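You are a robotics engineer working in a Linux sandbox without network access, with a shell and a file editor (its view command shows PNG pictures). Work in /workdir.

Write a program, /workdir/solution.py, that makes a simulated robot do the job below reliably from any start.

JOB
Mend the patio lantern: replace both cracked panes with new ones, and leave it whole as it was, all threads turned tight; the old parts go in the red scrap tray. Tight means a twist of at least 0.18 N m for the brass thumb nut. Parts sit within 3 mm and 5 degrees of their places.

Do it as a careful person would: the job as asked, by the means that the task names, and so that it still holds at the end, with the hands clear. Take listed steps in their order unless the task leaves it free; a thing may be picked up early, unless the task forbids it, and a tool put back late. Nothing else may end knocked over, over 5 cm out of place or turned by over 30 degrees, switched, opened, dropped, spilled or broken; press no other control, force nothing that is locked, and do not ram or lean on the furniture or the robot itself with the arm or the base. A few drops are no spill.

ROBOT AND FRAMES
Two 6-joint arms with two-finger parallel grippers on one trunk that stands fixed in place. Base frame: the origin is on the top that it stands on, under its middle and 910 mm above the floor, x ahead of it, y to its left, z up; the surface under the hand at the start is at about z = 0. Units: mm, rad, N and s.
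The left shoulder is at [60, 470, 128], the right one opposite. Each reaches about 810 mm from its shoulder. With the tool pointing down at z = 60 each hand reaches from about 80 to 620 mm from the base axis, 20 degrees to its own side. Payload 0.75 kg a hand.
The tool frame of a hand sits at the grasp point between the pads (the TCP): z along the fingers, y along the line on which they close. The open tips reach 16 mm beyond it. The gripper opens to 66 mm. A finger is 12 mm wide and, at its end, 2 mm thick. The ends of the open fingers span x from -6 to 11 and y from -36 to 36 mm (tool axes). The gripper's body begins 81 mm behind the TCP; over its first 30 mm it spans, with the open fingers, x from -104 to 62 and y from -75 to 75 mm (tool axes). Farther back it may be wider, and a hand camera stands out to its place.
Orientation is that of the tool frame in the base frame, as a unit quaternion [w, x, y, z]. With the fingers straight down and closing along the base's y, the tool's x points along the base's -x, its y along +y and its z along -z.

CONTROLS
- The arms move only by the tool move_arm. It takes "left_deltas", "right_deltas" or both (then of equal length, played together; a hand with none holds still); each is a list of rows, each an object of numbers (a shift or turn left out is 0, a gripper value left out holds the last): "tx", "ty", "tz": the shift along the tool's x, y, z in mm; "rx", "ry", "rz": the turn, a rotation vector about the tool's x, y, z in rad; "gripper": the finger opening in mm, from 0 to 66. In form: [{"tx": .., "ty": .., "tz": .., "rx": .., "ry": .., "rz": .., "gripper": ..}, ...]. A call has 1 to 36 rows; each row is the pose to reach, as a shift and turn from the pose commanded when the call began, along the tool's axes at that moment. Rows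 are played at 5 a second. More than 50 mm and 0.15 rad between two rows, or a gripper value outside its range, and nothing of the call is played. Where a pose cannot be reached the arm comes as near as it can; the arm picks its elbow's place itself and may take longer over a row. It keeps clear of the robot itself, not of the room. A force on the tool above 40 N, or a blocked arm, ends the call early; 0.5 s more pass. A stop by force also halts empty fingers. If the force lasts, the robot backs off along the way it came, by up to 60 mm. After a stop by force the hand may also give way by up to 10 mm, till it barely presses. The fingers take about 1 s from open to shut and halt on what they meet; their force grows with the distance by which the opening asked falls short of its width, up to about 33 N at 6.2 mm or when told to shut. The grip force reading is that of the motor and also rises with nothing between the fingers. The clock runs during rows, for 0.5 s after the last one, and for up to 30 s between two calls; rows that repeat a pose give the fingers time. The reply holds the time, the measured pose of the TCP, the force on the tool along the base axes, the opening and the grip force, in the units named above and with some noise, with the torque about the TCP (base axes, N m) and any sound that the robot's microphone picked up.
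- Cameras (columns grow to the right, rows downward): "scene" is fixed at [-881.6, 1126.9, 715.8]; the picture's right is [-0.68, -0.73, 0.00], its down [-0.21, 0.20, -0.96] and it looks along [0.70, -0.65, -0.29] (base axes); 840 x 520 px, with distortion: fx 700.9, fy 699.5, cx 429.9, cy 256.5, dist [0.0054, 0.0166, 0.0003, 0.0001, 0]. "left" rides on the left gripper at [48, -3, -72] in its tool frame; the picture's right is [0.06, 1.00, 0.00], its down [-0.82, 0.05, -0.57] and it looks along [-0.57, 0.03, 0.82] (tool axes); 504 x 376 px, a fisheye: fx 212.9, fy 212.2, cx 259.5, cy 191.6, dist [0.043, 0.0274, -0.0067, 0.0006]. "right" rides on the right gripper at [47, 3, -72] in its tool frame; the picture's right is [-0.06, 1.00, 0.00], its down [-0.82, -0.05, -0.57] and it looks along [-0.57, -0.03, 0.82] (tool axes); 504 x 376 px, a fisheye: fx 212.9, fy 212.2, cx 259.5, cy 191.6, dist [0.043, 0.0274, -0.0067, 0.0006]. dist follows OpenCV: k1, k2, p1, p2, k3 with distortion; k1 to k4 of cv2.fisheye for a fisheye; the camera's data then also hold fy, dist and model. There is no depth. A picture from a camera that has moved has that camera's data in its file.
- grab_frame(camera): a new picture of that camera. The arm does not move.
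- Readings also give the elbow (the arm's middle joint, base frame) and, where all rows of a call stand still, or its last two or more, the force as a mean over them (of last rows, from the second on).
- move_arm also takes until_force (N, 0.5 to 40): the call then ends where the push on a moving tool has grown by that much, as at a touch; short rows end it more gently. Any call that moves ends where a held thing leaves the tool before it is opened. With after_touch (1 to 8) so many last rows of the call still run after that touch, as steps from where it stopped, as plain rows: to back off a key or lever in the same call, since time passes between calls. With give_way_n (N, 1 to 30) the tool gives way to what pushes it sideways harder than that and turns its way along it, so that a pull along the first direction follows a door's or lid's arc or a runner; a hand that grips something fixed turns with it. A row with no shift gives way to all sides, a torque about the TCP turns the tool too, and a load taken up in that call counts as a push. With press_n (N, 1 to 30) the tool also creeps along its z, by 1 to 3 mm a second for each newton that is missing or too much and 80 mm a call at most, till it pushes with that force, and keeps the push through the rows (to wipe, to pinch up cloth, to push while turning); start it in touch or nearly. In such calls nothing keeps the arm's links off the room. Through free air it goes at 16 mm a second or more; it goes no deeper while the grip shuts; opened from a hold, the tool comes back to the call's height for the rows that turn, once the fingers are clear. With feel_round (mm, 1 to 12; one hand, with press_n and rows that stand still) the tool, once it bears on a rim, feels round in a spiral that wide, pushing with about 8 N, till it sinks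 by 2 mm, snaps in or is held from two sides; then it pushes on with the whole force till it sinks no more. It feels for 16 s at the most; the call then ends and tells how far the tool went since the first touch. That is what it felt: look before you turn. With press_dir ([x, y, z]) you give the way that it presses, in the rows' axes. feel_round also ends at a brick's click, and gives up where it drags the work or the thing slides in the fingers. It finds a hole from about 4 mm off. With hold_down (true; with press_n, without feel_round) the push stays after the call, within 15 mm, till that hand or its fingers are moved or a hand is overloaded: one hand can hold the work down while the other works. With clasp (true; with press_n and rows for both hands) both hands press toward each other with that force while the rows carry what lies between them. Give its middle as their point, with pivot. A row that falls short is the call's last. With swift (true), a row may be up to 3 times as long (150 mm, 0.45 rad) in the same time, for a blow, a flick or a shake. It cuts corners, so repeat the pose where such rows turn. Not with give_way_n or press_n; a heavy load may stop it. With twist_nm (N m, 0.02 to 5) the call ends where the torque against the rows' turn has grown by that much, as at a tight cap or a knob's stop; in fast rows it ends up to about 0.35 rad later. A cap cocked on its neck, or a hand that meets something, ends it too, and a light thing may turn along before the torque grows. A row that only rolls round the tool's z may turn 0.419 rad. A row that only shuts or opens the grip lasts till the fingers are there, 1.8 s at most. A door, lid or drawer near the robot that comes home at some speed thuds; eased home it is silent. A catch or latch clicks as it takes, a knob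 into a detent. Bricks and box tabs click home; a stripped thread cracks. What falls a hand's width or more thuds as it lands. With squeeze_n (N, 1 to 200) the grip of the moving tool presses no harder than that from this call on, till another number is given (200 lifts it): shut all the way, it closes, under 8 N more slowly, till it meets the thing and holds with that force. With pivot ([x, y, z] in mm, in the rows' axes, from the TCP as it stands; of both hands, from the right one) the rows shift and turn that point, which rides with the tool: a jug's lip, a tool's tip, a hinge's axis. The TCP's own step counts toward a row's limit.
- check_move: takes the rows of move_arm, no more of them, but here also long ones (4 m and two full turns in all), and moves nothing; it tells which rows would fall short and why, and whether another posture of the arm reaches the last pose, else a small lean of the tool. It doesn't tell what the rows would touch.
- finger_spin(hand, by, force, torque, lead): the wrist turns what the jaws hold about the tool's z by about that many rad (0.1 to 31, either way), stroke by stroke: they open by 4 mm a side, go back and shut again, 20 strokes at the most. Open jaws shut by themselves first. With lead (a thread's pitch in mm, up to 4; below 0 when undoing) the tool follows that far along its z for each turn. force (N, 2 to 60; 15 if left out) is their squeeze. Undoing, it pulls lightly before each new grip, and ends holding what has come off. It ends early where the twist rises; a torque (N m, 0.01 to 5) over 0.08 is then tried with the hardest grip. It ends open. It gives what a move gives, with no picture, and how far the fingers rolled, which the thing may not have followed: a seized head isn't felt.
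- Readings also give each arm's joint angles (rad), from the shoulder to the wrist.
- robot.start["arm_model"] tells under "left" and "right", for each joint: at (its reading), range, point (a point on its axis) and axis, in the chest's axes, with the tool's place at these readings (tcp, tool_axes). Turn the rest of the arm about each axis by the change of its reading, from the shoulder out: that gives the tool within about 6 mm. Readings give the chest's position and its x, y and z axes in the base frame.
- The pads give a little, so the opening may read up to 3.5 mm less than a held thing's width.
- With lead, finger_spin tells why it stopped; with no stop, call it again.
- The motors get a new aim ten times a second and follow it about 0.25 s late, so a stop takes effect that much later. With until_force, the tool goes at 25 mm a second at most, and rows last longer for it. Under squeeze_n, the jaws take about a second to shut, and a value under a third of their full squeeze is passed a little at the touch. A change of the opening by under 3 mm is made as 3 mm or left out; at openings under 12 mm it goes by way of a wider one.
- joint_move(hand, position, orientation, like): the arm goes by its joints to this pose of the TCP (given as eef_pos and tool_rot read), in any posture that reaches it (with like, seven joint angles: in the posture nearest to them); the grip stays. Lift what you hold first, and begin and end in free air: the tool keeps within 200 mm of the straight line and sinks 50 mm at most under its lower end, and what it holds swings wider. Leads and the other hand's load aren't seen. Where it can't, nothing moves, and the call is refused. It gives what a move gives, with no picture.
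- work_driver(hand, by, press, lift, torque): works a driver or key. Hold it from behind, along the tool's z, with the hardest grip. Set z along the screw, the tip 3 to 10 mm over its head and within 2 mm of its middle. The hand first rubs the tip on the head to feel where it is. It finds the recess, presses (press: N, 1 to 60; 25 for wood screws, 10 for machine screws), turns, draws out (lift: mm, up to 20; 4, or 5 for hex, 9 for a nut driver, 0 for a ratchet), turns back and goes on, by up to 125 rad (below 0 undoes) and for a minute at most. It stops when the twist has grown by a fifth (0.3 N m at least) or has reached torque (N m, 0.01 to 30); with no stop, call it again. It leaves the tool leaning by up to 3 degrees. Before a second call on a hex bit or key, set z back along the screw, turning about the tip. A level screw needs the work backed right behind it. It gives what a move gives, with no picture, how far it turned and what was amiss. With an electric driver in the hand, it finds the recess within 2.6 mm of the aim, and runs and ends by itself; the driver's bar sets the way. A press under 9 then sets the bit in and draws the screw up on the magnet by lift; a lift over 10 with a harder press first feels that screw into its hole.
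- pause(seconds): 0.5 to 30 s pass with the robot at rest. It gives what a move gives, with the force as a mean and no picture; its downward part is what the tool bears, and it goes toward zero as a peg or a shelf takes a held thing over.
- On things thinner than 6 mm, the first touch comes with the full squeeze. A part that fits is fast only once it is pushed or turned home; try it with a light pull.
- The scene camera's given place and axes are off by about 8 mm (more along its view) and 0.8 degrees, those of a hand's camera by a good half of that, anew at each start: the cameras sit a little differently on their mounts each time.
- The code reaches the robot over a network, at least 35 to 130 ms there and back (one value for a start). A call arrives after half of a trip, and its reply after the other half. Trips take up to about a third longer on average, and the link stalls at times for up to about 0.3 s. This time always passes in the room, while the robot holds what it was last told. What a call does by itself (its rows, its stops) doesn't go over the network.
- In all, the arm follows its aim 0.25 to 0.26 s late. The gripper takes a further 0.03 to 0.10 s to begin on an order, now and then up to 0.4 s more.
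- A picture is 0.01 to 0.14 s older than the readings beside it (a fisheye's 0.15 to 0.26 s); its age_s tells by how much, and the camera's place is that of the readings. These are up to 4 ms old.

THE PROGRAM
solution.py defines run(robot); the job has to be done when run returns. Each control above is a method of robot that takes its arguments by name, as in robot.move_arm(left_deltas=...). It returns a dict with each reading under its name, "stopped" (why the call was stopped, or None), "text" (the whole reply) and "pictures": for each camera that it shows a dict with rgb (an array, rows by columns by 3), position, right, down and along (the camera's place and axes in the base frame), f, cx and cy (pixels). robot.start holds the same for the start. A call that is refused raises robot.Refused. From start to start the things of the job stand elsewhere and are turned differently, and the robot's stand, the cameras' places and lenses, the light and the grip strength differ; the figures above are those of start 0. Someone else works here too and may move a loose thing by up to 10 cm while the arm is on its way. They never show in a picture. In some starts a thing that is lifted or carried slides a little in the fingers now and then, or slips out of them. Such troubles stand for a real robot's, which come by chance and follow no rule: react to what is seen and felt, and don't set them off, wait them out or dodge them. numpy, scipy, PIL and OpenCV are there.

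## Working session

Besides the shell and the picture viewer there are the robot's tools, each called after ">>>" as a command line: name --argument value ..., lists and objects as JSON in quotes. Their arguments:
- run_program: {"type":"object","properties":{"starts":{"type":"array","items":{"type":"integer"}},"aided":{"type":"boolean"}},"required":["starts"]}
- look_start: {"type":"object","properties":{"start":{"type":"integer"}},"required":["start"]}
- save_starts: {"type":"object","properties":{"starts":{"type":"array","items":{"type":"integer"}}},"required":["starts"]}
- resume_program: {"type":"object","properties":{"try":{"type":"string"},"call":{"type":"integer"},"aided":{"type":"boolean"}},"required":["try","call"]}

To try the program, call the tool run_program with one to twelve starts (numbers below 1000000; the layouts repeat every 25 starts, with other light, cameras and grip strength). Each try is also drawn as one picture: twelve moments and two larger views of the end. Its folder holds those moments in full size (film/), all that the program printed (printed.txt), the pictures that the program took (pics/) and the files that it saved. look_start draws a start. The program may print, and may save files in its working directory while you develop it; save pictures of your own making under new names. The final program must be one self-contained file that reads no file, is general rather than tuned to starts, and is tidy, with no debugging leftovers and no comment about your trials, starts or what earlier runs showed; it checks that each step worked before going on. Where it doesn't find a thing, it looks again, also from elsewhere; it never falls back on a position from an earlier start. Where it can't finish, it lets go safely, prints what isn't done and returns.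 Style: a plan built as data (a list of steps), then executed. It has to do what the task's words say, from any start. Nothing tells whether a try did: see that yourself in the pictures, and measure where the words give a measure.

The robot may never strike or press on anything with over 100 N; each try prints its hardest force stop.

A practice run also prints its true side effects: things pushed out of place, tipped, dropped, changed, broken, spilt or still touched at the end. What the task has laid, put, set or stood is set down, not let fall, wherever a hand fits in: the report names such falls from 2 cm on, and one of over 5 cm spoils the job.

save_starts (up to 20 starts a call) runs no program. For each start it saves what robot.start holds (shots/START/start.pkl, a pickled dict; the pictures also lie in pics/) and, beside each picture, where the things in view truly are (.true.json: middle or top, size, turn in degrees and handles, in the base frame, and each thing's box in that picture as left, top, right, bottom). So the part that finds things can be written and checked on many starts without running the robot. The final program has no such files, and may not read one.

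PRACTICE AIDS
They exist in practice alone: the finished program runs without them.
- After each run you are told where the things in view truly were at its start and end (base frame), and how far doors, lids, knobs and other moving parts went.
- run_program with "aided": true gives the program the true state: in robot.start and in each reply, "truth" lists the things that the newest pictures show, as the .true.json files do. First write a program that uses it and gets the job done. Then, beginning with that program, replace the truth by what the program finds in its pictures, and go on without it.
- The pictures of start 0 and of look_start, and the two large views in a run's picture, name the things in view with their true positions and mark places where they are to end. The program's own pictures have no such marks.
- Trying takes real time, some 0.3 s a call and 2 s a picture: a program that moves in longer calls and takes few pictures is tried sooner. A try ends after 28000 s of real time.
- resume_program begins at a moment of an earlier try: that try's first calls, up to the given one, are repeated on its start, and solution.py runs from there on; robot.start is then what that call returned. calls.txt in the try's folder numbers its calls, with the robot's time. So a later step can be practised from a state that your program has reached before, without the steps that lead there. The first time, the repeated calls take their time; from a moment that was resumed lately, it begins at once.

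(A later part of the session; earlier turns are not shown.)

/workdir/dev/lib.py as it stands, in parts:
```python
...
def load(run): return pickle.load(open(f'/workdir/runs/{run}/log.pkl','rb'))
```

```bash
cd /workdir && cat src/e_world.py src/f_finding.py dev/wrap.py dev/exp16.py dev/mk.sh
```

```text
# --------------------------------------------------------------------- world

FINGER_BALLS = np.array([(3, 1, 9, 5), (1, 4, -6, 9), (0, 8, -26, 16), (0, 14, -50, 24)], float)
HAND_BALLS = np.array([(x, y, -96, 15) for x in np.linspace(-89, 47, 5) for y in np.linspace(-60, 60, 5)]
                      + [(50, 0, -80, 24), (0, 0, -150, 50), (0, 0, -200, 45)])
FIXTURES = [(shift(-30, 0, 0), (45, 45, 0, 300)), (shift(10, 480, 0), (125, 115, 0, 90)),
            (shift(10, -480, 0), (125, 115, 0, 90)), (shift(745, 0, 0), (200, 900, 0, 280))]
TABLE = (np.eye(4), (2000, 2000, -50, 0))
UNSEEN = (np.eye(4), (2000, 2000, 0, 235))
WORK_AREA = np.array([(-20, -760), (560, 760)])

Load = namedtuple("Load", "name balls hang weight")
Sighting = namedtuple("Sighting", "view name stay fit focus")


def box_gap(points, T, hull):
    """Signed distance of points from a box (half widths, bottom, top) at pose T."""
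    half_x, half_y, bottom, top = hull
    out = np.abs(carry(inv(T), points) - (0, 0, (bottom + top) / 2)) - (half_x, half_y, (top - bottom) / 2)
    return np.linalg.norm(np.maximum(out, 0), axis=-1) + np.minimum(out.max(axis=-1), 0)


def arm_balls(arm, q, opening):
    """Balls (x, y, z, radius) that cover forearm, hand and load."""
    frames = links(arm.side, q + arm.offsets)
    finger = FINGER_BALLS + (0, opening / 2, 0, 0)
    local = np.vstack([finger, finger * (1, -1, 1, 1), HAND_BALLS] + ([arm.load.balls] if arm.load else []))
    forearm = np.linspace(frames[2][:3, 3], frames[4][:3, 3], 5)
    return np.vstack([np.c_[carry(frames[-1], local[:, :3]), local[:, 3]], np.c_[forearm, np.full(5, 40.0)]])


class World:
    """The two arms and what is known about the things on the table."""

    def __init__(self, robot):
        self.robot = robot
        self.arms = [Arm(robot, side) for side in SIDE]
        self.poses = {}
        self.mounted = set(SEATS)
        self.stocked = {0, 1}
        self.sightings = []
        self.doubt = (25, 25, 20, 0.08, 0.08, 0.1)

    def other(self, arm):
        return self.arms[arm is self.arms[0]]

    def solids(self, name):
        solids = KINDS[name].solids(np.zeros(3))
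        if name == "lantern":
            if "roof" in self.mounted:
                solids = [solids[0], Box("blue", (-60, -60, 28), (60, 60, 153), traced=False)]
            for part in sorted(self.mounted - ({"frame"} if "roof" in self.mounted else set())):
                solids += KINDS[part].solids(SEATS[part][:3, 3])
        if name == "block":
            solids += [Box("glass", SLOTS[k][:3, 3] + (-PANE_HALF, -4, 26), SLOTS[k][:3, 3] + (PANE_HALF, 4, 113),
                           traced=False) for k in self.stocked]
        return solids

    def others(self, view, *names):
        """The bodies that may hide a thing in a view."""
        return [(inv(view.pose) @ T, self.solids(name)) for name, T in self.poses.items() if name not in names]

    def obstacles(self, skip=()):
        boxes = [TABLE, *FIXTURES] + ([] if {"lantern", "block", "tray"} <= set(self.poses) else [UNSEEN])
        placed = dict(self.poses)
        if "lantern" in placed:
            placed.update({part: placed["lantern"] @ SEATS[part] for part in self.mounted})
        return boxes + [(T, hull) for name, T in placed.items() if name not in skip for hull in KINDS[name].hull]

    def gaps(self, arm, postures, opening=None, obstacles=None):
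        """How much room the arm has in each posture."""
        balls = np.array([arm_balls(arm, q, arm.opening if opening is None else opening) for q in postures])
        centres = balls[..., :3]
        gaps = [box_gap(centres, T, hull) for T, hull in obstacles or self.obstacles()]
        other = self.other(arm)
        theirs = arm_balls(other, other.joints, other.opening)
        gaps.append((np.linalg.norm(centres[:, :, None] - theirs[:, :3], axis=-1) - theirs[:, 3]).min(axis=-1))
        return (np.min(gaps, axis=0) - balls[..., 3]).min(axis=1)

    def routes(self, arm, T):
        last = arm.need(T)
        yield [last]
        for rise in (45, 100, 170):
            up, over = (None if P is None else arm.need(P) for P in (arm.raised(arm.tool, rise), arm.raised(T, rise)))
            for route in ([up, last], [over, last], [up, over, last]):
                if all(q is not None for q in route):
                    yield route
            hubs = [np.array([q[0], -0.15, 1.25, 0.0, 2.04, q[5]]) for q in (arm.joints, last)]
            yield [q for q in (up, *hubs, over, last) if q is not None]

    def travel(self, arm, T, gripper=None):
        """Take the hand to a pose by the first route that keeps clear of everything."""
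        opening = max(arm.opening, gripper or 0)
        best = None
        for route in self.routes(arm, T):
            stops = [arm.joints, *route]
            postures = np.vstack([np.linspace(a, b, 14) for a, b in zip(stops, stops[1:])])
            gaps = self.gaps(arm, postures, opening)
            points = np.array([forward(arm.side, q)[:3, 3] for q in postures])
            wanted = np.min([np.full(len(gaps), 25.0)] + [gaps[end] + 0.25 * np.linalg.norm(points - points[end], axis=1)
                                                          for end in (0, -1)], axis=0)
            spare = (gaps - wanted).min()
            if best is None or spare > best[0]:
                best = spare, route
            if spare > -3:
                break
        if best[0] < -20:
            raise Trouble(f"the {arm.side} arm has no free way to {np.round(T[:3, 3])}")
        for q in best[1]:
            arm.swing(q, gripper)

    def rest(self, arm):
        """Draw an arm back to its own side."""
        if abs(arm.tool[1, 3]) < 400 or arm.tool[2, 3] < 300:
            self.travel(arm, pose(shoulder(arm.side) + (250, 0, 210)) @ DOWN)

# ------------------------------------------------------------ finding things

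SURE = (12, 12, 2.5, 0.012, 0.012, 0.06)
AIM = unit([-0.17, 0, 1])


def good(found, count=30):
    return found.quality > 0.6 and found.count >= count


def recognise(world, view, name, focus, reach=160):
    """Fit a thing in a view: at its last place, else at any patch of its colour within reach of that."""
    kind, last, solids = KINDS[name], world.poses.get(name), world.solids(name)
    others, least = world.others(view, name), 14 if kind is NUT else 40
    if last is not None:
        found = fit(view, inv(view.pose) @ last, solids, world.doubt, focus, others)
        if good(found, least) and found.quality > 0.72:
            return found
    seeds = [flat(*at[:2], 0, 0 if last is None else yaw_of(last))
             for at, width in blobs(view, kind.colour, kind.height)
             if 0.3 < width / kind.width < 2.2 and np.all((WORK_AREA[0] < at[:2]) & (at[:2] < WORK_AREA[1]))
             and (last is None or np.linalg.norm(at[:2] - last[:2, 3]) < reach)]
    guesses = search(view, seeds[:4] + ([] if last is None else [last]), solids, kind.period, min(0.6 * kind.width, 63))
    if last is not None and kind.period:
        guesses = [T @ about(Z, wrap(yaw_of(T) - yaw_of(last), kind.period) + yaw_of(last) - yaw_of(T)) for T in guesses]
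    fits = [fit(view, inv(view.pose) @ T, solids, world.doubt, focus, others, (16, 10, 6, 3, 2)) for T in guesses[:5]]
    return max((found for found in fits if good(found, least)), key=lambda found: found.quality, default=None)


def viewpoints(world, arm, target, distances, elevations, room):
    """Postures from which the hand's camera sees a target between its fingers."""
    postures = []
    aside = np.cross(Y, AIM)
    for distance, elevation in product(distances, np.array(elevations) * DEG):
        for azimuth in np.arange(0, 360, 30 if elevation < 1.5 else 360) * DEG:
            toward = about(Z, azimuth) @ about(Y, np.pi / 2 + elevation)
            for roll in np.arange(0, 360, 45) * DEG:
                R = (toward @ about(Z, roll))[:3, :3] @ np.array([aside, Y, AIM])
                q = arm.solve(pose(target - distance * R @ AIM - R @ arm.mount[:3, 3], R), 0.02)
                if q is not None and abs(q[3]) < 1.3:
                    postures.append(q)
    if not postures:
        return []
    return [q for q, gap in zip(postures, world.gaps(arm, postures, 66)) if gap > room]


def look_from(world, arm, q, gripper=66):
    world.travel(arm, forward(arm.side, q + arm.offsets), None if arm.load else gripper)
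    return arm.look()


def overviews(world, arm, target):
    """Views of a target from above, beginning with the handiest one and then from well apart."""
    postures = viewpoints(world, arm, target, (280, 350), (90, 70, 50), 35)
    used = []
    while postures and len(used) < 4:
        def cost(q):
            spacing = min((np.linalg.norm(q - p) for p in used), default=0)
            return 3 * tilt_of(forward(arm.side, q) @ DOWN) + 0.2 * np.linalg.norm(q - arm.joints) - min(spacing, 2)
        used.append(postures.pop(int(np.argmin([cost(q) for q in postures]))))
        yield look_from(world, arm, used[-1])


def locate(world, arm, name, focus=(0, 0, 0), here=True):
    """Look at a thing and renew its pose; returns how far its focus was from where it was thought to be."""
    last = world.poses[name]

    def views():
        if here:
            yield arm.look()
        yield from overviews(world, arm, carry(last, Z * KINDS[name].height))

    for attempt, view in enumerate(views()):
        found = recognise(world, view, name, focus, 160 + 100 * max(attempt - 1, 0))
        if found:
            world.poses[name] = levelled(view.pose @ found.pose, focus)
            return apart(world.poses[name], last, focus) + (100 if attempt else 0)
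    raise Trouble(f"the {name} is not to be seen")


# --------------------------------------------------------------- calibration

MIDDLE = {"lantern": Z * 150, "block": Z * 34, "tray": Z * 30}
JOINT_DOUBT = 0.04
POSE_NOISE = np.array([0.9, 0.9, 0.9, 0.004, 0.004, 0.004])


def calibrate(world):
    """Fit the joint offsets of both arms, and the places of the things, to all sightings; returns the misfits."""
    stays = {(s.name, s.stay): flat(*carry(s.view.pose @ s.fit.pose, s.focus)[:2], 0, yaw_of(s.view.pose @ s.fit.pose))
             for s in world.sightings}
    weights = [np.linalg.cholesky(np.linalg.inv(s.fit.covariance + np.diag(POSE_NOISE ** 2))).T for s in world.sightings]

    def unpack(x):
        places = {stay: T @ flat(*d[:2], 0, d[2]) for (stay, T), d in zip(stays.items(), x[12:].reshape(-1, 3))}
        return dict(zip(world.arms, x[:12].reshape(2, 6))), places

    def misfit(x):
        offsets, places = unpack(x)
        errors = []
        for s, weight in zip(world.sightings, weights):
            camera = forward(s.view.arm.side, s.view.joints + offsets[s.view.arm]) @ s.view.arm.mount
            errors.append(weight @ twist(inv(camera @ s.fit.pose @ pose(s.focus)) @ places[s.name, s.stay] @ pose(s.focus)))
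        return np.concatenate(errors)

    x = np.zeros(12 + 3 * len(stays))
    spread = np.r_[np.full(12, JOINT_DOUBT), np.tile([100, 100, 0.5], len(stays))]
    for scale in (30, 3):
        x, _ = robust_solve(misfit, x, spread, scale, 1.0, 3)
    offsets, places = unpack(x)
    for arm in world.arms:
        arm.offsets = offsets[arm]
    for s in world.sightings:
        s.view.pose = forward(s.view.arm.side, s.view.joints + s.view.arm.offsets) @ s.view.arm.mount
        world.poses[s.name] = places[s.name, s.stay]
    return np.linalg.norm(misfit(x).reshape(-1, 6), axis=1)


def note(world, view, name):
    """Add a view of a thing to the calibration. A thing that doesn't agree with earlier views has been moved."""
    view.pose = forward(view.arm.side, view.joints + view.arm.offsets) @ view.arm.mount
    found = recognise(world, view, name, MIDDLE[name], 260)
    if found:
        stay = max((s.stay for s in world.sightings if s.name == name), default=0)
        world.sightings.append(Sighting(view, name, stay, found, MIDDLE[name]))
        if calibrate(world).max() > 12:
            world.sightings[-1] = world.sightings[-1]._replace(stay=stay + 1)
            if calibrate(world).max() > 12:
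                world.sightings.pop()
                calibrate(world)
                return False
    return bool(found)


def most_telling(world, arm, postures):
    """The posture whose view of the lantern tells most about the arm's joint offsets."""
    target = carry(world.poses["lantern"], MIDDLE["lantern"])

    def information(q):
        J = np.vstack([screws(arm.side, q, target), np.eye(6)[[0, 1, 5]]]) / POSE_NOISE
        distance = np.linalg.norm(forward(arm.side, q)[:3, 3] - target)
        return J @ J.T / (1 + (distance / 150) ** 2)

    known = np.diag(np.r_[np.full(6, JOINT_DOUBT), 100, 100, 1] ** -2.0)
    known = known + sum(information(s.view.joints) for s in world.sightings if s.view.arm is arm and s.name == "lantern")
    return int(np.argmax([np.linalg.slogdet(known + information(q))[1] for q in postures]))


def survey(world):
    """Find the lantern, the block and the tray, and learn how the arms and their cameras truly sit."""
    views = {arm: [] for arm in world.arms}
    stations = [(205, 190, 0, 66), (310, 200, 0, 40), (230, 320, 0, 22), (320, 150, 90, 66), (320, 420, 0, 66)]
    for count, (x, y, yaw, opening) in enumerate(stations):
        for arm in sorted(world.arms, key=lambda arm: abs(arm.tool[1, 3])):
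            if count < 3 or len(world.poses) < 3:
                world.travel(arm, flat(x, -y * SIDE[arm.side], 325, yaw * DEG * SIDE[arm.side]) @ DOWN, opening)
                views[arm].append(arm.look())
    for arm in world.arms:
        arm.mount = fit_mount(arm.side, views[arm])
    for name in MIDDLE:
        for arm in world.arms:
            any(note(world, view, name) for view in views[arm])
    for arm in world.arms:
        world.rest(world.other(arm))
        postures = []
        for count in range(9):
            seen = sum(s.view.arm is arm and s.name == "lantern" for s in world.sightings)
            if seen >= 7:
                break
            if count < 3:
                postures = viewpoints(world, arm, carry(world.poses["lantern"], Z * 125), (220, 280, 340),
                                      (90, 70, 55, 40), 40 if seen else 70)
            view = look_from(world, arm, postures.pop(most_telling(world, arm, postures)))
            views[arm].append(view)
            note(world, view, "lantern")
        arm.mount = fit_mount(arm.side, views[arm])
    calibrate(world)

# ======================================================================= development wrapper
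import pickle, time, traceback
np.set_printoptions(precision=2,suppress=True,linewidth=200)
OUT=open('out.txt','w',buffering=1)
def say(*a): print(*a,file=OUT)
class Log:
    def __init__(s,robot): s.r=robot; s.calls=[]; s.start=robot.start; s.Refused=robot.Refused; s.calls.append(('start',{},robot.start)); s.t=robot.start.get('t',0)
    def __getattr__(s,n):
        def f(**k):
            r=getattr(s.r,n)(**k); s.calls.append((n,k,r)); s.t=r.get('t',s.t)
            extra=[l for l in r['text'].split('\n') if not l.startswith(('t:','left_','right_','chest','left joints','right joints','taken'))]
            if extra: say('   #',len(s.calls)-1,n,extra)
            return r
        return f
    def save(s): pickle.dump(s.calls,open('log.pkl','wb'))
LOG=None
def trace(name,show,owner=None):
    g=globals(); f=getattr(owner,name) if owner else g[name]
    def w(*a,**k):
        t=time.process_time(); r=f(*a,**k)
        m=show(r,*a,**k)
        if m is not None: say(f'[{len(LOG.calls)-1} t{LOG.t:.0f}] {name}',m,f'({time.process_time()-t:.1f}s)' if time.process_time()-t>1 else '')
        return r
    if owner: setattr(owner,name,w)
    else: g[name]=w
def P(T): return f'({T[0,3]:.1f},{T[1,3]:.1f},{T[2,3]:.1f} yaw {yaw_of(T)/DEG:.1f} tilt {tilt_of(T)/DEG:.1f})'
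trace('recognise',lambda r,w,v,n,*a,**k:f'{v.arm.side} {n} '+('NONE' if r is None else f'{P(v.pose@r.pose)} q {r.quality:.2f} n {r.count}'))
trace('fit_mount',lambda r,s,v:f'{s} {twist(inv(MOUNT[s])@r)*[1,1,1,57,57,57]}')
def dump(world,path):
    d={k:v for k,v in world.__dict__.items() if k not in('robot','arms','sightings')}
    d={k:(('arm',v.side) if isinstance(v,Arm) else v) for k,v in d.items()}
    arms=[{k:(tuple(v) if isinstance(v,Load) else v) for k,v in a.__dict__.items() if k not in('robot',)} for a in world.arms]
    for a in arms: a['reply']={k:v for k,v in a['reply'].items() if k!='pictures'}
    pickle.dump((d,arms),open(path,'wb'))
def undump(world,path):
    d,arms=pickle.load(open(path,'rb'))
    for a,s in zip(world.arms,arms):
        a.__dict__.update(s); a.load=Load(*a.load) if a.load else None
    for k,v in d.items(): setattr(world,k,[a for a in world.arms if a.side==v[1]][0] if isinstance(v,tuple) and v[:1]==('arm',) else v)
def run(robot):
    global LOG
    LOG=Log(robot)
    try: main(LOG)
    except Exception: say(traceback.format_exc()); raise
    finally: LOG.save()
def main(robot):
    w=World(robot); survey(w)
    say('misfit',calibrate(w))
    for a in w.arms: say(a.side,a.offsets/DEG)
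    for n,T in w.poses.items(): say(n,P(T))
    dump(w,'survey.pkl')
    pickle.dump([(s.view.arm.side,s.view.joints,s.name,s.stay,tuple(s.fit),s.view.pose) for s in w.sightings],open('sightings.pkl','wb'))
cd /workdir; cat src/[a-z]_*.py dev/wrap.py "$@" > solution.py
```

```bash
cd /workdir && cat dev/exp_common.py dev/exp8.py dev/exp11.py dev/exp12.py dev/exp13.py dev/exp14.py dev/exp15.py
```

```text
import pickle
np.set_printoptions(precision=2,suppress=True,linewidth=170)
OUT=open('out.txt','w',buffering=1)
def say(*a): print(*a,file=OUT)
class Log:
    def __init__(s,robot): s.r=robot; s.calls=[]; s.start=robot.start; s.Refused=robot.Refused; s.calls.append(('start',{},robot.start))
    def __getattr__(s,n):
        def f(**k):
            r=getattr(s.r,n)(**k); s.calls.append((n,k,r))
            extra=[l for l in r['text'].split('\n') if not l.startswith(('t:','left_','right_','chest','left joints','right joints','taken'))]
            if extra: say('   #',len(s.calls)-1,n,extra)
            return r
        return f
    def save(s): pickle.dump(s.calls,open('log.pkl','wb'))
def tool_at(p,yaw,pitch=0,roll=0): return flat(*p,yaw)@DOWN@about(Y,pitch)@about(X,roll)
def true_thing(reply,name):
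    return [flat(t['centre'][0],t['centre'][1],0,t['yaw']*DEG) for t in reply['truth'] if t['name']==name]
def truth(robot,names=None):
    r=robot.grab_frame(camera='scene')
    for t in r['truth']:
        if 'centre' in t and (names is None or any(n in t['name'] for n in names)): say('     truth',t['name'],t['centre'],t['yaw'],t['tilt'])
    return r
def pnp(view,T,solids,others=(),reaches=(25,15,8,4,2.5,2),pivot=(0,0,150)):
    P=pose(pivot); T0=T; x=np.zeros(6)
    place=lambda x:T0@P@untwist(x)@inv(P)
    for reach in reaches:
        o=outline(view,place(x),solids,others).measure(reach)
        if len(o.points)<10: return None,o,None
        x,info=robust_solve(lambda x:o.misfit(place(x)),x,np.array([30,30,30,.15,.15,.15]),max(reach/5,0.4))
    return place(x),o,info
def quick_calib(a,L):
    shots=[]; obs=[]; c=L[:3,3]; sh=shoulder(a.side); az=np.arctan2(*(c-sh)[1::-1]); rng=np.random.default_rng(0)
    n=0
    for _ in range(3000):
        yaw=az+[0,1.2,-1.2,2,-2,0][n]+rng.uniform(-.4,.4); R=tool_at((0,0,0),yaw,rng.uniform(-.3,.5),rng.uniform(-.25,.25))
        cam=c+[0,0,157]-R[:3,:3]@unit([-0.12,0,1])*rng.uniform(170,240); T=pose(cam-R[:3,:3]@np.array([48,0,-72.]),R[:3,:3])
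        if T[2,3]<262 or a.solve(T) is None: continue
        a.swing(T,[66,40,66,25,66,66][n]); v=a.look(); shots.append((v,a.opening)); n+=1
        M,o,info=pnp(v,inv(v.pose)@L,CLOSED); obs.append((v.joints,M))
        if n==6: break
    a.mount,q=fit_mount(a.side,shots); say('mount',twist(inv(MOUNT[a.side])@a.mount)*[1,1,1,57,57,57],q)
    P=shift(0,0,160)
    def res(x): return np.concatenate([twist(inv(inv(forward(a.side,q+x[:6])@a.mount)@L@flat(x[6],x[7],0,x[8])@P)@M@P)*[1,1,1,100,100,100] for q,M in obs])
    x,_=robust_solve(res,np.zeros(9),np.r_[[.04]*6,.4,.4,.005],3.0,6)
    a.offsets=x[:6]; say('offsets',x[:6]/DEG,x[6:],'res',res(x).reshape(-1,6).std(0))
    return L@flat(x[6],x[7],0,x[8])
def state(a,tag='',T=None):
    r=a.reply; say(tag,'t',r['t'],'p',a.tool[:3,3],'' if T is None else f'err {a.tool[:3,3]-T[:3,3]} {rotvec(a.tool@inv(T))/DEG}','F',r[a.side+'_contact_force'],r[a.side+'_torque'],'open',a.opening,r[a.side+'_gripper_force'])
def run(robot):
    robot=Log(robot)
    try: main(robot)
    finally: robot.save()
def keep(a,**k): pickle.dump(dict(offsets=a.offsets,mount=a.mount,**k),open('keep.pkl','wb'))
def restore(robot,side,run):
    k=pickle.load(open(f'/workdir/runs/{run}/keep.pkl','rb')); a=Arm(robot,side); a.offsets,a.mount=k['offsets'],k['mount']; return a,k
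def relocate(a,L,solids,others=(),pivot=(0,0,150)):
    v=a.look(); M,o,info=pnp(v,inv(v.pose)@L,solids,others,pivot=pivot); N=v.pose@M
    p=carry(N,pivot); say('  pnp',p-carry(L,pivot),rotvec(N@inv(L))/DEG,len(o.points),o.wanted,np.std(o.misfit(M)).round(2))
    return pose(p-pose(turn=Z*yaw_of(N))[:3,:3]@np.array(pivot),Z*yaw_of(N))
KP=np.array([130,400,250,65,90,8.])
def jac(side,q):
    F=links(side,q); p=F[-1][:3,3]; ax=[F[0][:3,2],F[1][:3,1],F[2][:3,1],F[3][:3,2],F[4][:3,1],F[5][:3,2]]
    return np.array([np.cross(a,p-f[:3,3])/1000 for a,f in zip(ax,F)]).T
def lan(robot):
    t=[t for t in truth(robot,['patio'])['truth'] if 'patio' in t['name']][0]; return flat(*t['centre'][:2],0,t['yaw']*DEG)
def pivot(robot,a,L,c,angle,tip=3.0*DEG):
    G=inv(L)@a.tool; d=unit(c); axis=np.cross(Z,d)
    def place(th,an): return L@pose(c)@about(Z,an)@about(axis,th)@pose(-c)
    extra=np.zeros(3)
    def cmd(th,an,load):
        P=place(th,an); q=a.need(P@G); F=load*(P[:3,:3]@d*11+Z*3)+extra
        return q+jac(a.side,q).T@F/KP
    n=int(abs(angle)/(8*DEG))+1
    stages=[[(tip*s,0,s) for s in np.linspace(0.1,1,8)],[(tip,0,1)]]+[[(tip,angle*(i+s)/n,1) for s in np.linspace(0.2,1,5)] for i in range(n)]
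    for st in stages:
        a.follow([cmd(*s) for s in st],relax=False); T=place(*st[-1][:2])@G
        state(a,f'{st[-1][1]/DEG:.0f}',T); truth(robot,['patio'])
        e=T[:3,3]-a.tool[:3,3]; extra=extra+0.4*e*[1,1,0]
    path=[]
    for s in np.linspace(0.9,0,8):
        extra=extra*0.7; path.append(cmd(tip*s,angle,s))
    a.follow(path); state(a,'down',place(0,angle)@G); P=place(0,angle); say('expected',P[:3,3],yaw_of(P)/DEG)
    return lan(robot)
def main(robot):
    L=true_thing(robot.start,'patio lantern')[0]
    a=Arm(robot,'right'); b=Arm(robot,'left'); b.swing(tool_at((300,470,326),0))
    L=quick_calib(a,L); c=L[:3,3]; az=np.arctan2(*(c-shoulder('right'))[1::-1])
    a.sag=np.array([0,.012,-.002,0,.003,0])
    T=tool_at((c[0],c[1],255),az); a.swing(T,60); a.line(T)
    T=tool_at((c[0],c[1],192),az); a.line(T,6); state(a,'down',T); a.look()
    a.grip(0); state(a,'gripped',T); a.look()
    L=pivot(robot,a,L,np.array([68,68,0.]),25*DEG)
    L=pivot(robot,a,L,np.array([-68,-68,0.]),-25*DEG)
    L=pivot(robot,a,L,np.array([-68,-68,0.]),25*DEG)
    L=pivot(robot,a,L,np.array([68,68,0.]),-25*DEG)
    a.grip(60); state(a,'open',T); truth(robot,['patio'])
    a.line(shift(0,0,60)@a.tool)
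def tz(a): return a.reading('torque')@a.tool[:3,2]
def main(robot):
    L=true_thing(robot.start,'patio lantern')[0]
    a=Arm(robot,'right'); a.anchor()
    L=quick_calib(a,L); keep(a,L=L)
    for k,s in enumerate((1,-1)):
        n=carry(L,(s*STUD,s*STUD,175.5)); az=np.arctan2(*(n-shoulder('right'))[1::-1])
        a.swing(tool_at((n[0],n[1],255),az),36)
        a.line(tool_at(n+[0,0,35],az)); n=carry(relocate(a,L,CLOSED,pivot=(s*STUD,s*STUD,170)),(s*STUD,s*STUD,175.5))
        T=tool_at(n,az-2.75); a.swing(shift(0,0,30)@T); a.line(T,5); say(a.settle(T)); state(a,'settled',T)
        for i in range(10):
            a.grip(0,15); a.roll(-5.48); state(a,'rolled',T)
            if i>=5:
                z=a.tool[2,3]; here=a.joints; up=a.need(shift(0,0,5)@a.tool); a.follow([up,up],relax=False); state(a,'pull',T); truth(robot,['nut'])
                if a.tool[2,3]-z>3: break
                a.follow([here],lead=0)
            a.grip(34); a.roll(5.48); T=shift(0,0,0.87)@T; a.settle(T,1.0)
        a.line(shift(0,0,8)@a.tool,5); state(a,'up',T); a.look(); truth(robot,['nut'])
        a.line(shift(0,0,15)@a.tool,5); a.look(); a.line(shift(0,0,50)@a.tool)
        P=tool_at((330+50*k,-260,260),0.6); a.swing(P); a.look(); P[2,3]=40; a.line(P,20); a.look()
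        for z in (26,22,19,17):
            P[2,3]=z; a.line(P,4,relax=False); state(a,f'place {z}',P)
        a.grip(40); truth(robot,['nut']); P[2,3]=60; a.line(P); a.look(); P[2,3]=260; a.line(P,25)
    c=L[:3,3]; az=np.arctan2(*(c-shoulder('right'))[1::-1])
    T=tool_at((c[0],c[1],260),az); a.swing(T,60); a.look(); T[2,3]=196; a.line(T,8); a.settle(T); a.grip(0); state(a,'roof',T); a.look()
    for z in (200,205,215,230,280):
        T[2,3]=z; a.line(T,4 if z<240 else 12); state(a,'roof up',T)
    a.look(); truth(robot,['roof'])
    P=tool_at((440,-330,280),0.35); a.swing(P); a.look(); P[2,3]=60; a.line(P,20)
    for z in (50,46,43,41):
        P[2,3]=z; a.line(P,4,relax=False); state(a,f'place {z}',P)
    a.grip(60); truth(robot,['roof']); P[2,3]=120; a.line(P); a.look(); P[2,3]=260; a.line(P,25)
    for yaw,dx,z in ((0,0,230),(1.5,0,200),(-1.5,0,200),(2.7,0,200)):
        a.swing(tool_at((c[0],c[1],z),az+yaw),66); a.look()
def main(robot):
    a,k=restore(robot,'right','016_start8'); a.anchor(); L=k['L']; L=shift(-0.5,-0.3,0)@L
    c=L[:3,3]; yaw=yaw_of(L); az=np.arctan2(*(c-shoulder('right'))[1::-1])
    # bar at local +x
    p=carry(L,(52.5,0,154)); ty=wrap(yaw+np.pi/2-az,np.pi)+az
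    T=tool_at(p,ty); a.swing(shift(0,0,50)@T,40); a.look(); a.line(T,6); a.settle(T); a.look(); a.grip(0); state(a,'frame',T); a.look()
    G=inv(L)@T
    for dz in (3,6,12,25,50):
        U=shift(0,0,dz)@T; a.line(U,3); state(a,'up',U); truth(robot,['frame']); a.look()
    P=flat(400,-110,-143+200,yaw)@G; a.swing(P); a.look(); P=shift(0,0,-170)@P; a.line(P,20)
    for dz in (-20,-24,-26,-28):
        U=shift(0,0,dz)@P; a.line(U,4,relax=False); state(a,f'place {dz}',U); truth(robot,['frame'])
    a.grip(40); a.line(shift(0,0,60)@U); a.look(); a.line(shift(0,0,220)@U,25)
    for yw,d,z in ((0,0,230),(np.pi/2,0,190),(np.pi,0,190),(-np.pi/2,0,190),(0,0,190)):
        ty=wrap(yaw+yw-az)+az
        a.swing(tool_at((c[0],c[1],z),ty),66); a.look()
    for loc in ((0,-50),(50,0)):
        p=carry(L,(*loc,165)); ty=wrap(yaw+(0 if loc[0]==0 else np.pi/2)-az,np.pi)+az
        a.swing(tool_at(p+[0,0,30],ty),30); a.line(tool_at(p,ty)); a.look(); a.line(tool_at(p+[0,0,30],ty))
def sweep(direction,amp,step=0.6):
    way=[0,amp,-amp,0]; s=np.concatenate([np.linspace(p,q,int(abs(q-p)/step)+2)[1:] for p,q in zip(way,way[1:])])
    return np.outer(s,direction)
def main(robot):
    a,k=restore(robot,'right','016_start8'); a.anchor(); L=k['L']; L=shift(-0.5,-0.3,0)@L
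    c=L[:3,3]; yaw=yaw_of(L); az=np.arctan2(*(c-shoulder('right'))[1::-1])
    ty=wrap(yaw-az,np.pi)+az
    p=carry(L,(0,-50,170)); a.swing(tool_at(p+[0,0,30],ty),24); a.line(tool_at(p,ty))
    L=relocate(a,L,OPEN,pivot=(0,-50,143))
    ty=wrap(yaw_of(L)-az,np.pi)+az
    T=tool_at(carry(L,(0,-50,135)),ty); a.line(T,6); say(a.settle(T,0.5)); state(a,'at',T); a.look()
    a.grip(0); state(a,'grip',T); a.look()
    S=flat(*carry(L,(0,-50,28)),ty)      # seat: bottom middle of the pane
    G=inv(a.tool)@S                       # pane in tool
    for dz in (5,20,60,100,125):
        U=shift(0,0,dz)@T; a.line(U,6); state(a,f'up {dz}',U); truth(robot,['cracked'])
    a.look(); L=relocate(a,L,OPEN,pivot=(0,-50,143)); S=flat(*carry(L,(0,-50,28)),wrap(yaw_of(L)-az,np.pi)+az)
    keep(a,L=L,G=G,S=S)
    A=carry(G,(46.5,0,0)); B=carry(G,(-46.5,0,0))
    def rep(tag):
        P=inv(S)@a.tool@G; r=a.reply
        say(tag,'A',carry(P,(46.5,0,0))+[0,0,28],'B',carry(P,(-46.5,0,0))+[0,0,28],'F',r['right_contact_force'],r['right_torque'],r['right_opening'])
    for off,dyaw in ((0,0),(1.5,0),(-2,1.5),(2.5,-2)):
        say('--- trial',off,dyaw)
        def at(z,u=45.3,tilt=3*DEG): return S@shift(u,off,z-28)@about(Z,dyaw*DEG)@about(Y,tilt)@shift(-46.5,0,0)@inv(G)
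        a.line(at(153),5); a.settle(at(153),0.5,A); rep('above'); 
        if off==0: a.look()
        a.line(at(145),3,relax=False); rep('145')
        a.line(at(140),1.5,relax=False); rep('140')
        a.play([backward('right',a.command)]*2); rep('wait')
        for amp in (2,3.5,5):
            if carry(a.tool@G,(46.5,0,0))[2]<141.5: break
            a.jiggle(A,sweep(np.r_[S[:2,1],0],amp)); rep(f'jig {amp}')
        a.look(); truth(robot,['cracked'])
        P=inv(S)@a.tool@G; off=carry(P,(46.5,0,0))[1]
        a.line(at(135,47.5),1.5,relax=False); rep('135')
        for amp in (2,3.5,5):
            if carry(a.tool@G,(-46.5,0,0))[2]<141.5: break
            a.jiggle(A,sweep([0,0,1/93],amp)); rep(f'yaw jig {amp}')
        P=inv(S)@a.tool@G; dyaw=yaw_of(P)/DEG
        a.line(at(125,46.5,0),2,relax=False); rep('125'); truth(robot,['cracked'])
        a.line(at(100,46.5,0),5); rep('100')
        a.line(at(155,46.5,0),6); rep('out'); truth(robot,['cracked'])
def lag(a): return wrap(backward(a.side,a.command)[5]-a.joints[5])
def main(robot):
    a,k=restore(robot,'right','016_start8'); a.anchor()
    n=np.array([177.85,-218.7,175.5]); yaw=yaw_of(a.tool@DOWN); say('q',a.joints)
    def tr(): 
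        r=robot.grab_frame(camera='scene'); say('      ',[{k:v for k,v in t.items() if k not in('box','name','size')} for t in r['truth'] if 'nut' in t['name']])
    for off in ((3,0),(2,0),(0,1.2),(0,0)):
        T=tool_at(n+[*off,0],yaw); a.line(shift(0,0,22)@T,5); a.settle(shift(0,0,22)@T,0.5); 
        for dz in (14,10,7,3):
            a.line(shift(0,0,dz)@T,1.5,relax=False); state(a,f'off {off} dz {dz}',T)
        tr()
    for i in range(9):
        if i: a.grip(0,8)
        a.roll(5.48); state(a,f'stroke {i} lag {lag(a):.3f}',T); tr()
        a.grip(34); a.roll(-5.48); a.settle(shift(0,0,max(5-0.87*i,0))@T,1.0)
    for sq in (8,12,16,22,33):
        a.grip(0,sq); row=[]
        for i in range(8):
            a.roll(0.02); row.append((round(lag(a)*1000),round(float(a.reading('torque')@a.tool[:3,2]),2)))
        say('squeeze',sq,a.reading('gripper_force'),row); a.grip(34)
def lag(a): return wrap(backward(a.side,a.command)[5]-a.joints[5])
def main(robot):
    a,k=restore(robot,'right','016_start8'); a.grip(34); a.anchor()
    yaw=yaw_of(a.tool@DOWN); T=tool_at((177.05,-218.6,175.5),yaw); a.settle(T,0.6); state(a,'set',T); say('q',a.joints)
    def tr(): 
        r=robot.grab_frame(camera='scene'); say('      ',[(t['centre'],t['yaw']) for t in r['truth'] if 'nut' in t['name']])
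    a.grip(0,33); row=[]; q0=a.joints[5]; tr()
    for i in range(80):
        a.roll(0.1 if i==0 or lag(a)<0.014 else 0.02); say(i,round(a.joints[5]-q0,3),round(lag(a)*1000),round(float(a.reading('torque')@a.tool[:3,2]),2),a.tool[:3,3]-T[:3,3],a.opening,a.reading('contact_force'))
        if lag(a)>0.02: tr()
        if lag(a)>0.2 or np.linalg.norm(a.tool[:2,3]-T[:2,3])>5: break
    a.grip(34); tr()
```

```bash
cd /workdir && cat dev/vis.py dev/lib.py dev/mont.py dev/layouts.py; python3 -c "
import pickle,numpy as np
np.set_printoptions(precision=1,suppress=True,linewidth=200)
L=pickle.load(open('dev/L.pkl','rb'))
for k,v in (L.items() if hasattr(L,'items') else enumerate(L)): print(k,v)
"; ls runs; cat shots/0/pics/*scene*.true.json | head -c 4000
```

```text
exec(open('/workdir/dev/lib.py').read())
exec(open('/workdir/src/b_vision.py').read())
def draw(view,outs,scale=3,crop=None,extra=()):
    im=np.clip(view.rgb[...,::-1]*190,0,255).astype(np.uint8)
    im=cv2.resize(im,None,fx=scale,fy=scale,interpolation=cv2.INTER_CUBIC)
    P=lambda p:tuple(int(v) for v in np.round(((p+0.5)*scale-0.5)*16))
    for o,T in outs:
        e=o.misfit(T)
        for p,r in zip(view.project(carry(T,o.points)),e):
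            cv2.circle(im,P(p),20,(0,255,0) if abs(r)<0.5 else (0,255,255) if abs(r)<1 else (0,0,255),-1,cv2.LINE_AA,4)
    for p in extra: cv2.circle(im,P(p),20,(255,0,255),-1,cv2.LINE_AA,4)
    if crop: im=im[int(crop[1]*scale):int(crop[3]*scale),int(crop[0]*scale):int(crop[2]*scale)]
    return im
def grid(ims,cols,out='/workdir/dev/m.png'):
    ims=list(ims)
    while len(ims)%cols: ims.append(ims[0]*0)
    cv2.imwrite(out,np.vstack([np.hstack(ims[i:i+cols]) for i in range(0,len(ims),cols)]))
def frames(C):
    "(index, side, picture, last reading)"
    last=None
    for i,(n,k,r) in enumerate(C):
        if 'left_eef_pos' in r: last=r
        if n=='grab_frame': yield i,k['camera'],r['pictures'][k['camera']],last
def true_thing(C,name):
    return [flat(t['centre'][0],t['centre'][1],0,t['yaw']*DEG) for t in C[0][2]['truth'] if t['name']==name]
def pnp(view,T,solids,others=(),reaches=(25,15,8,4,2.5,2),pivot=(0,0,150)):
    P=pose(pivot); T0=T; x=np.zeros(6)
    place=lambda x:T0@P@untwist(x)@inv(P)
    for reach in reaches:
        o=outline(view,place(x),solids,others).measure(reach)
        if len(o.points)<10: return None,o,None
        x,info=robust_solve(lambda x:o.misfit(place(x)),x,np.array([30,30,30,.15,.15,.15]),max(reach/5,0.4))
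    return place(x),o,info
exec(open('/workdir/src/c_models.py').read())
def ortho(view,M,z,x0,x1,y0,y1,res=10,step=5):
    "M: object in camera"
    xs=np.arange(x0,x1,1/res); ys=np.arange(y1,y0,-1/res); P=np.stack(np.broadcast_arrays(xs[None,:],ys[:,None],z),-1)
    px=view.project(carry(M,P)).astype(np.float32)
    im=cv2.remap(np.clip(view.rgb[...,::-1]*200,0,255).astype(np.uint8),px[...,0],px[...,1],cv2.INTER_CUBIC)
    for x in np.arange(np.ceil(x0/step)*step,x1,step):
        u=int((x-x0)*res); cv2.line(im,(u,0),(u,12),(0,0,255),1); cv2.putText(im,f'{x:.0f}',(u+2,24),0,0.4,(0,0,255),1)
        for y in np.arange(np.ceil(y0/step)*step,y1,step): cv2.circle(im,(u,int((y1-y)*res)),1,(0,0,255),-1)
    for y in np.arange(np.ceil(y0/step)*step,y1,step):
        v=int((y1-y)*res); cv2.line(im,(0,v),(12,v),(0,0,255),1); cv2.putText(im,f'{y:.0f}',(14,v+4),0,0.4,(0,0,255),1)
    return im
def views(run,cal=None,side='right'):
    C=load(run); k=pickle.load(open(f'/workdir/runs/{cal or run}/keep.pkl','rb')); out=[]
    for i,cam,pic,last in frames(C):
        if cam!=side: continue
        v=View(pic); q=backward(side,read_pose(side,last)); v.tool=forward(side,q+k['offsets']); v.pose=v.tool@k['mount']; v.joints=q; v.opening=last[side+'_opening']; v.call=i; out.append(v)
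    return out,k
import pickle,sys
exec(open('/workdir/src/a_geometry.py').read())
np.set_printoptions(precision=2,suppress=True,linewidth=170)
def load(run): return pickle.load(open(f'/workdir/runs/{run}/log.pkl','rb'))
import sys,cv2,numpy as np,os
def mont(files,out,cols=3,scale=1.3):
    ims=[]
    for f in files:
        im=cv2.imread(f) if isinstance(f,str) else f
        im=cv2.resize(im,(int(504*scale),int(376*scale)),interpolation=cv2.INTER_CUBIC if im.shape[1]<504*scale else cv2.INTER_AREA)
        if isinstance(f,str): cv2.putText(im,os.path.basename(f)[:-4],(4,16),0,0.55,(0,255,255),2)
        ims.append(im)
    while len(ims)%cols: ims.append(ims[0]*0)
    cv2.imwrite(out,np.vstack([np.hstack(ims[i:i+cols]) for i in range(0,len(ims),cols)]))
if __name__=='__main__':
    mont(sys.argv[3:],'/workdir/dev/m.png',int(sys.argv[1]),float(sys.argv[2]))
import sys; sys.path.insert(0,'/workdir/dev')
from tru import *
L={}
for s in range(25):
    t=truth(s); d=start(s)
    g=lambda n:[x for x in t if x['name']==n]
    f=lambda n:(g(n)[0]['centre'][:2]+[g(n)[0]['yaw']]) if g(n) else None
    L[s]=dict(lantern=f('patio lantern'),block=f('pane block'),tray=f('red scrap tray'),leaflet=f('leaflet'),left=d['left_eef_pos'],right=d['right_eef_pos'])
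    print(s,L[s], np.round(d['pictures']['scene']['position']))
pickle.dump(L,open('/workdir/dev/L.pkl','wb'))
0 {'lantern': [167.0, 38.0, -136.0], 'block': [269.0, 254.0, -89.0], 'tray': [267.0, -231.0, -76.0], 'leaflet': [685.0, 174.0, -82.0], 'left': [301.0, 187.4, 304.0], 'right': [279.4, -79.3, 303.6]}
1 {'lantern': [159.0, -4.0, 84.0], 'block': [201.0, -208.0, 88.0], 'tray': [235.0, 238.0, 100.0], 'leaflet': None, 'left': [264.4, 119.9, 304.3], 'right': [266.2, -116.0, 303.7]}
2 {'lantern': [219.0, -54.0, -19.0], 'block': [272.0, -252.0, 87.0], 'tray': [257.0, 259.0, 79.0], 'leaflet': None, 'left': [281.6, 70.7, 303.3], 'right': [277.4, -221.0, 304.8]}
3 {'lantern': [299.0, 124.0, 56.0], 'block': None, 'tray': [258.0, 392.0, 54.0], 'leaflet': None, 'left': [305.9, 286.3, 304.8], 'right': [300.6, -469.9, 326.6]}
4 {'lantern': [358.0, -36.0, 115.0], 'block': [213.0, -245.0, 90.0], 'tray': [177.0, 232.0, 92.0], 'leaflet': None, 'left': [271.5, 102.9, 303.6], 'right': [269.5, -107.4, 303.4]}
5 {'lantern': [286.0, 75.0, 23.0], 'block': [280.0, -193.0, 74.0], 'tray': [316.0, 352.0, 101.0], 'leaflet': None, 'left': [284.4, 211.6, 304.4], 'right': [285.5, -55.3, 302.4]}
6 {'lantern': [159.0, -72.0, -4.0], 'block': [207.0, -312.0, 92.0], 'tray': [206.0, 174.0, 117.0], 'leaflet': None, 'left': [300.4, 469.8, 325.9], 'right': [312.8, -278.6, 304.9]}
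7 {'lantern': [76.0, 163.0, -59.0], 'block': [257.0, 359.0, -71.0], 'tray': None, 'leaflet': None, 'left': [326.7, 458.4, 341.5], 'right': [300.9, -469.7, 326.5]}
8 {'lantern': [202.0, -149.0, -152.0], 'block': None, 'tray': [289.0, -431.0, -85.0], 'leaflet': None, 'left': [300.6, 470.6, 326.4], 'right': [256.1, -331.6, 367.5]}
9 {'lantern': [259.0, -8.0, 1.0], 'block': [181.0, -215.0, 87.0], 'tray': [268.0, 256.0, 119.0], 'leaflet': None, 'left': [274.0, 97.2, 303.2], 'right': [270.8, -104.8, 303.2]}
10 {'lantern': [173.0, 4.0, 102.0], 'block': [215.0, -222.0, 110.0], 'tray': [241.0, 268.0, 61.0], 'leaflet': None, 'left': [309.9, 172.4, 304.2], 'right': [270.6, -105.0, 303.4]}
11 {'lantern': [106.0, 166.0, -124.0], 'block': [247.0, 373.0, -99.0], 'tray': None, 'leaflet': None, 'left': [298.5, 330.3, 346.4], 'right': [300.4, -470.3, 326.2]}
12 {'lantern': [233.0, -57.0, 27.0], 'block': [231.0, -279.0, 71.0], 'tray': [216.0, 200.0, 71.0], 'leaflet': None, 'left': [300.2, 469.7, 326.1], 'right': [305.8, -179.1, 304.7]}
13 {'lantern': [192.0, -18.0, 59.0], 'block': [293.0, -218.0, 118.0], 'tray': [303.0, 216.0, 91.0], 'leaflet': None, 'left': [271.9, 102.4, 303.5], 'right': [257.8, -133.7, 304.2]}
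14 {'lantern': [156.0, 52.0, -72.0], 'block': [243.0, 264.0, -68.0], 'tray': [274.0, -200.0, -67.0], 'leaflet': None, 'left': [289.4, 204.4, 304.7], 'right': [284.4, -58.6, 302.6]}
15 {'lantern': [287.0, 113.0, 91.0], 'block': None, 'tray': [256.0, 338.0, 82.0], 'leaflet': None, 'left': [314.4, 276.3, 304.7], 'right': [300.6, -470.4, 326.1]}
16 {'lantern': [198.0, -3.0, 64.0], 'block': [198.0, -244.0, 85.0], 'tray': [188.0, 245.0, 90.0], 'leaflet': None, 'left': [310.6, 171.3, 304.5], 'right': [262.7, -123.1, 304.3]}
17 {'lantern': [191.0, -31.0, 1.0], 'block': [258.0, -285.0, 101.0], 'tray': [279.0, 214.0, 90.0], 'leaflet': None, 'left': [277.1, 87.0, 303.9], 'right': [257.1, -134.3, 329.1]}
18 {'lantern': [75.0, 234.0, -138.0], 'block': [253.0, 464.0, -88.0], 'tray': None, 'leaflet': None, 'left': [320.5, 453.3, 305.9], 'right': [300.7, -469.8, 325.9]}
19 {'lantern': [185.0, -18.0, 42.0], 'block': [235.0, -280.0, 63.0], 'tray': [294.0, 260.0, 121.0], 'leaflet': None, 'left': [269.5, 107.5, 303.2], 'right': [311.8, -167.6, 304.0]}
20 {'lantern': [153.0, -75.0, 114.0], 'block': [183.0, -324.0, 82.0], 'tray': [203.0, 217.0, 61.0], 'leaflet': None, 'left': [300.3, 470.3, 326.7], 'right': [300.2, -470.4, 325.6]}
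21 {'lantern': [226.0, 47.0, -173.0], 'block': [265.0, 270.0, -108.0], 'tray': [295.0, -204.0, -58.0], 'leaflet': None, 'left': [301.1, 187.2, 304.4], 'right': [282.0, -69.2, 303.5]}
22 {'lantern': [220.0, -55.0, 92.0], 'block': [225.0, -339.0, 58.0], 'tray': [220.0, 202.0, 57.0], 'leaflet': None, 'left': [281.3, 74.8, 303.2], 'right': [294.5, -196.7, 304.7]}
23 {'lantern': [229.0, 9.0, 74.0], 'block': [197.0, -214.0, 90.0], 'tray': [264.0, 302.0, 79.0], 'leaflet': None, 'left': [264.2, 121.6, 304.3], 'right': [278.4, -80.9, 303.9]}
24 {'lantern': [219.0, -52.0, 67.0], 'block': [261.0, -283.0, 92.0], 'tray': [225.0, 210.0, 113.0], 'leaflet': None, 'left': [276.9, 86.8, 304.0], 'right': [294.8, -196.8, 327.7]}
003_start6
004_start1
004_start10
004_start13
005_start1
006_start18
006_start7
007_start20
007_start6
008_start2
009_start2
010_start2
011_start2
012_start2
013_start13
013_start2
014_start8
015_start8
016_start8
017_start8
018_start8
019_start8
020_start8
021_start3
022_start3
{"time_s": 0.0, "things": [{"name": "patio lantern", "centre": [167.0, 38.0, 85.0], "size": [140.0, 140.0, 170.0], "yaw": -136.0, "tilt": 0, "foot_top_z": [0.0, 170.0], "box": [439, 322, 501, 383]}, {"name": "lantern pane", "centre": [243.0, 254.0, 65.0], "size": [93.0, 3.0, 113.0], "yaw": -89.0, "tilt": 2, "foot_top_z": [8.0, 121.0], "box": [359, 331, 394, 374]}, {"name": "lantern pane", "centre": [296.0, 255.0, 65.0], "size": [93.0, 3.0, 113.0], "yaw": -89.0, "tilt": 2, "foot_top_z": [8.0, 121.0], "box": [358, 324, 379, 363]}, {"name": "lantern pane", "centre": [202.0, 2.0, 85.0], "size": [93.0, 3.0, 113.0], "yaw": -136.0, "tilt": 0, "foot_top_z": [28.0, 141.0], "box": [453, 323, 489, 351]}, {"name": "lantern pane", "centre": [203.0, 73.0, 85.0], "size": [93.0, 3.0, 113.0], "yaw": -46.0, "tilt":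 0, "foot_top_z": [28.0, 141.0]}, {"name": "lantern frame", "centre": [167.0, 38.0, 148.0], "size": [128.0, 128.0, 10.0], "yaw": -136.0, "tilt": 0, "foot_top_z": [143.0, 153.0], "box": [443, 319, 501, 324]}, {"name": "lantern roof", "centre": [167.0, 38.0, 189.0], "size": [148.0, 148.0, 72.0], "yaw": -136.0, "tilt": 0, "foot_top_z": [153.0, 225.0], "box": [438, 279, 506, 322]}, {"name": "brass thumb nut", "centre": [168.0, 112.0, 165.0], "size": [26.0, 26.0, 17.0], "yaw": -136.0, "tilt": 0, "foot_top_z": [157.0, 174.0], "box": [442, 306, 454, 315]}, {"name": "brass thumb nut", "centre": [166.0, -36.0, 165.0], "size": [26.0, 26.0, 17.0], "yaw": -136.0, "tilt": 0, "foot_top_z": [157.0, 174.0], "box": [489, 292, 500, 301]}, {"name": "cracked pane", "centre": [132.0, 74.0, 85.0], "size": [93.0, 3.0, 113.0], "yaw": -136.0, "tilt": 0, "foot_top_z": [28.0, 141.0], "box": [451, 323, 491, 369]}, {"name": "scrap tray", "top": [267.0, -231.0, 4.0], "size": [234.0, 164.0], "yaw": -76.0}, {"name": "pane block", "centre": [269.0, 254.0, 17.0], "size": [120.0, 110.0, 34.0], "yaw": -89.0, "tilt": 0, "foot_top_z": [0.0, 34.0], "box": [334, 354, 406, 396]}, {"name": "red scrap tray", "centre": [267.0, -231.0, 15.0], "size": [240.0, 170.0, 30.0], "yaw": -76.0, "tilt": 0, "foot_top_z": [0.0, 30.0], "box": [466, 301, 560, 350]}, {"name": "leaflet", "centre": [685.0, 174.0, 133.0], "size": [420.0, 193.0, 265.0], "yaw": -82.0, "tilt": 0, "foot_top_z": [0.0, 265.0], "box": [214, 217, 379, 355]}]}
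```

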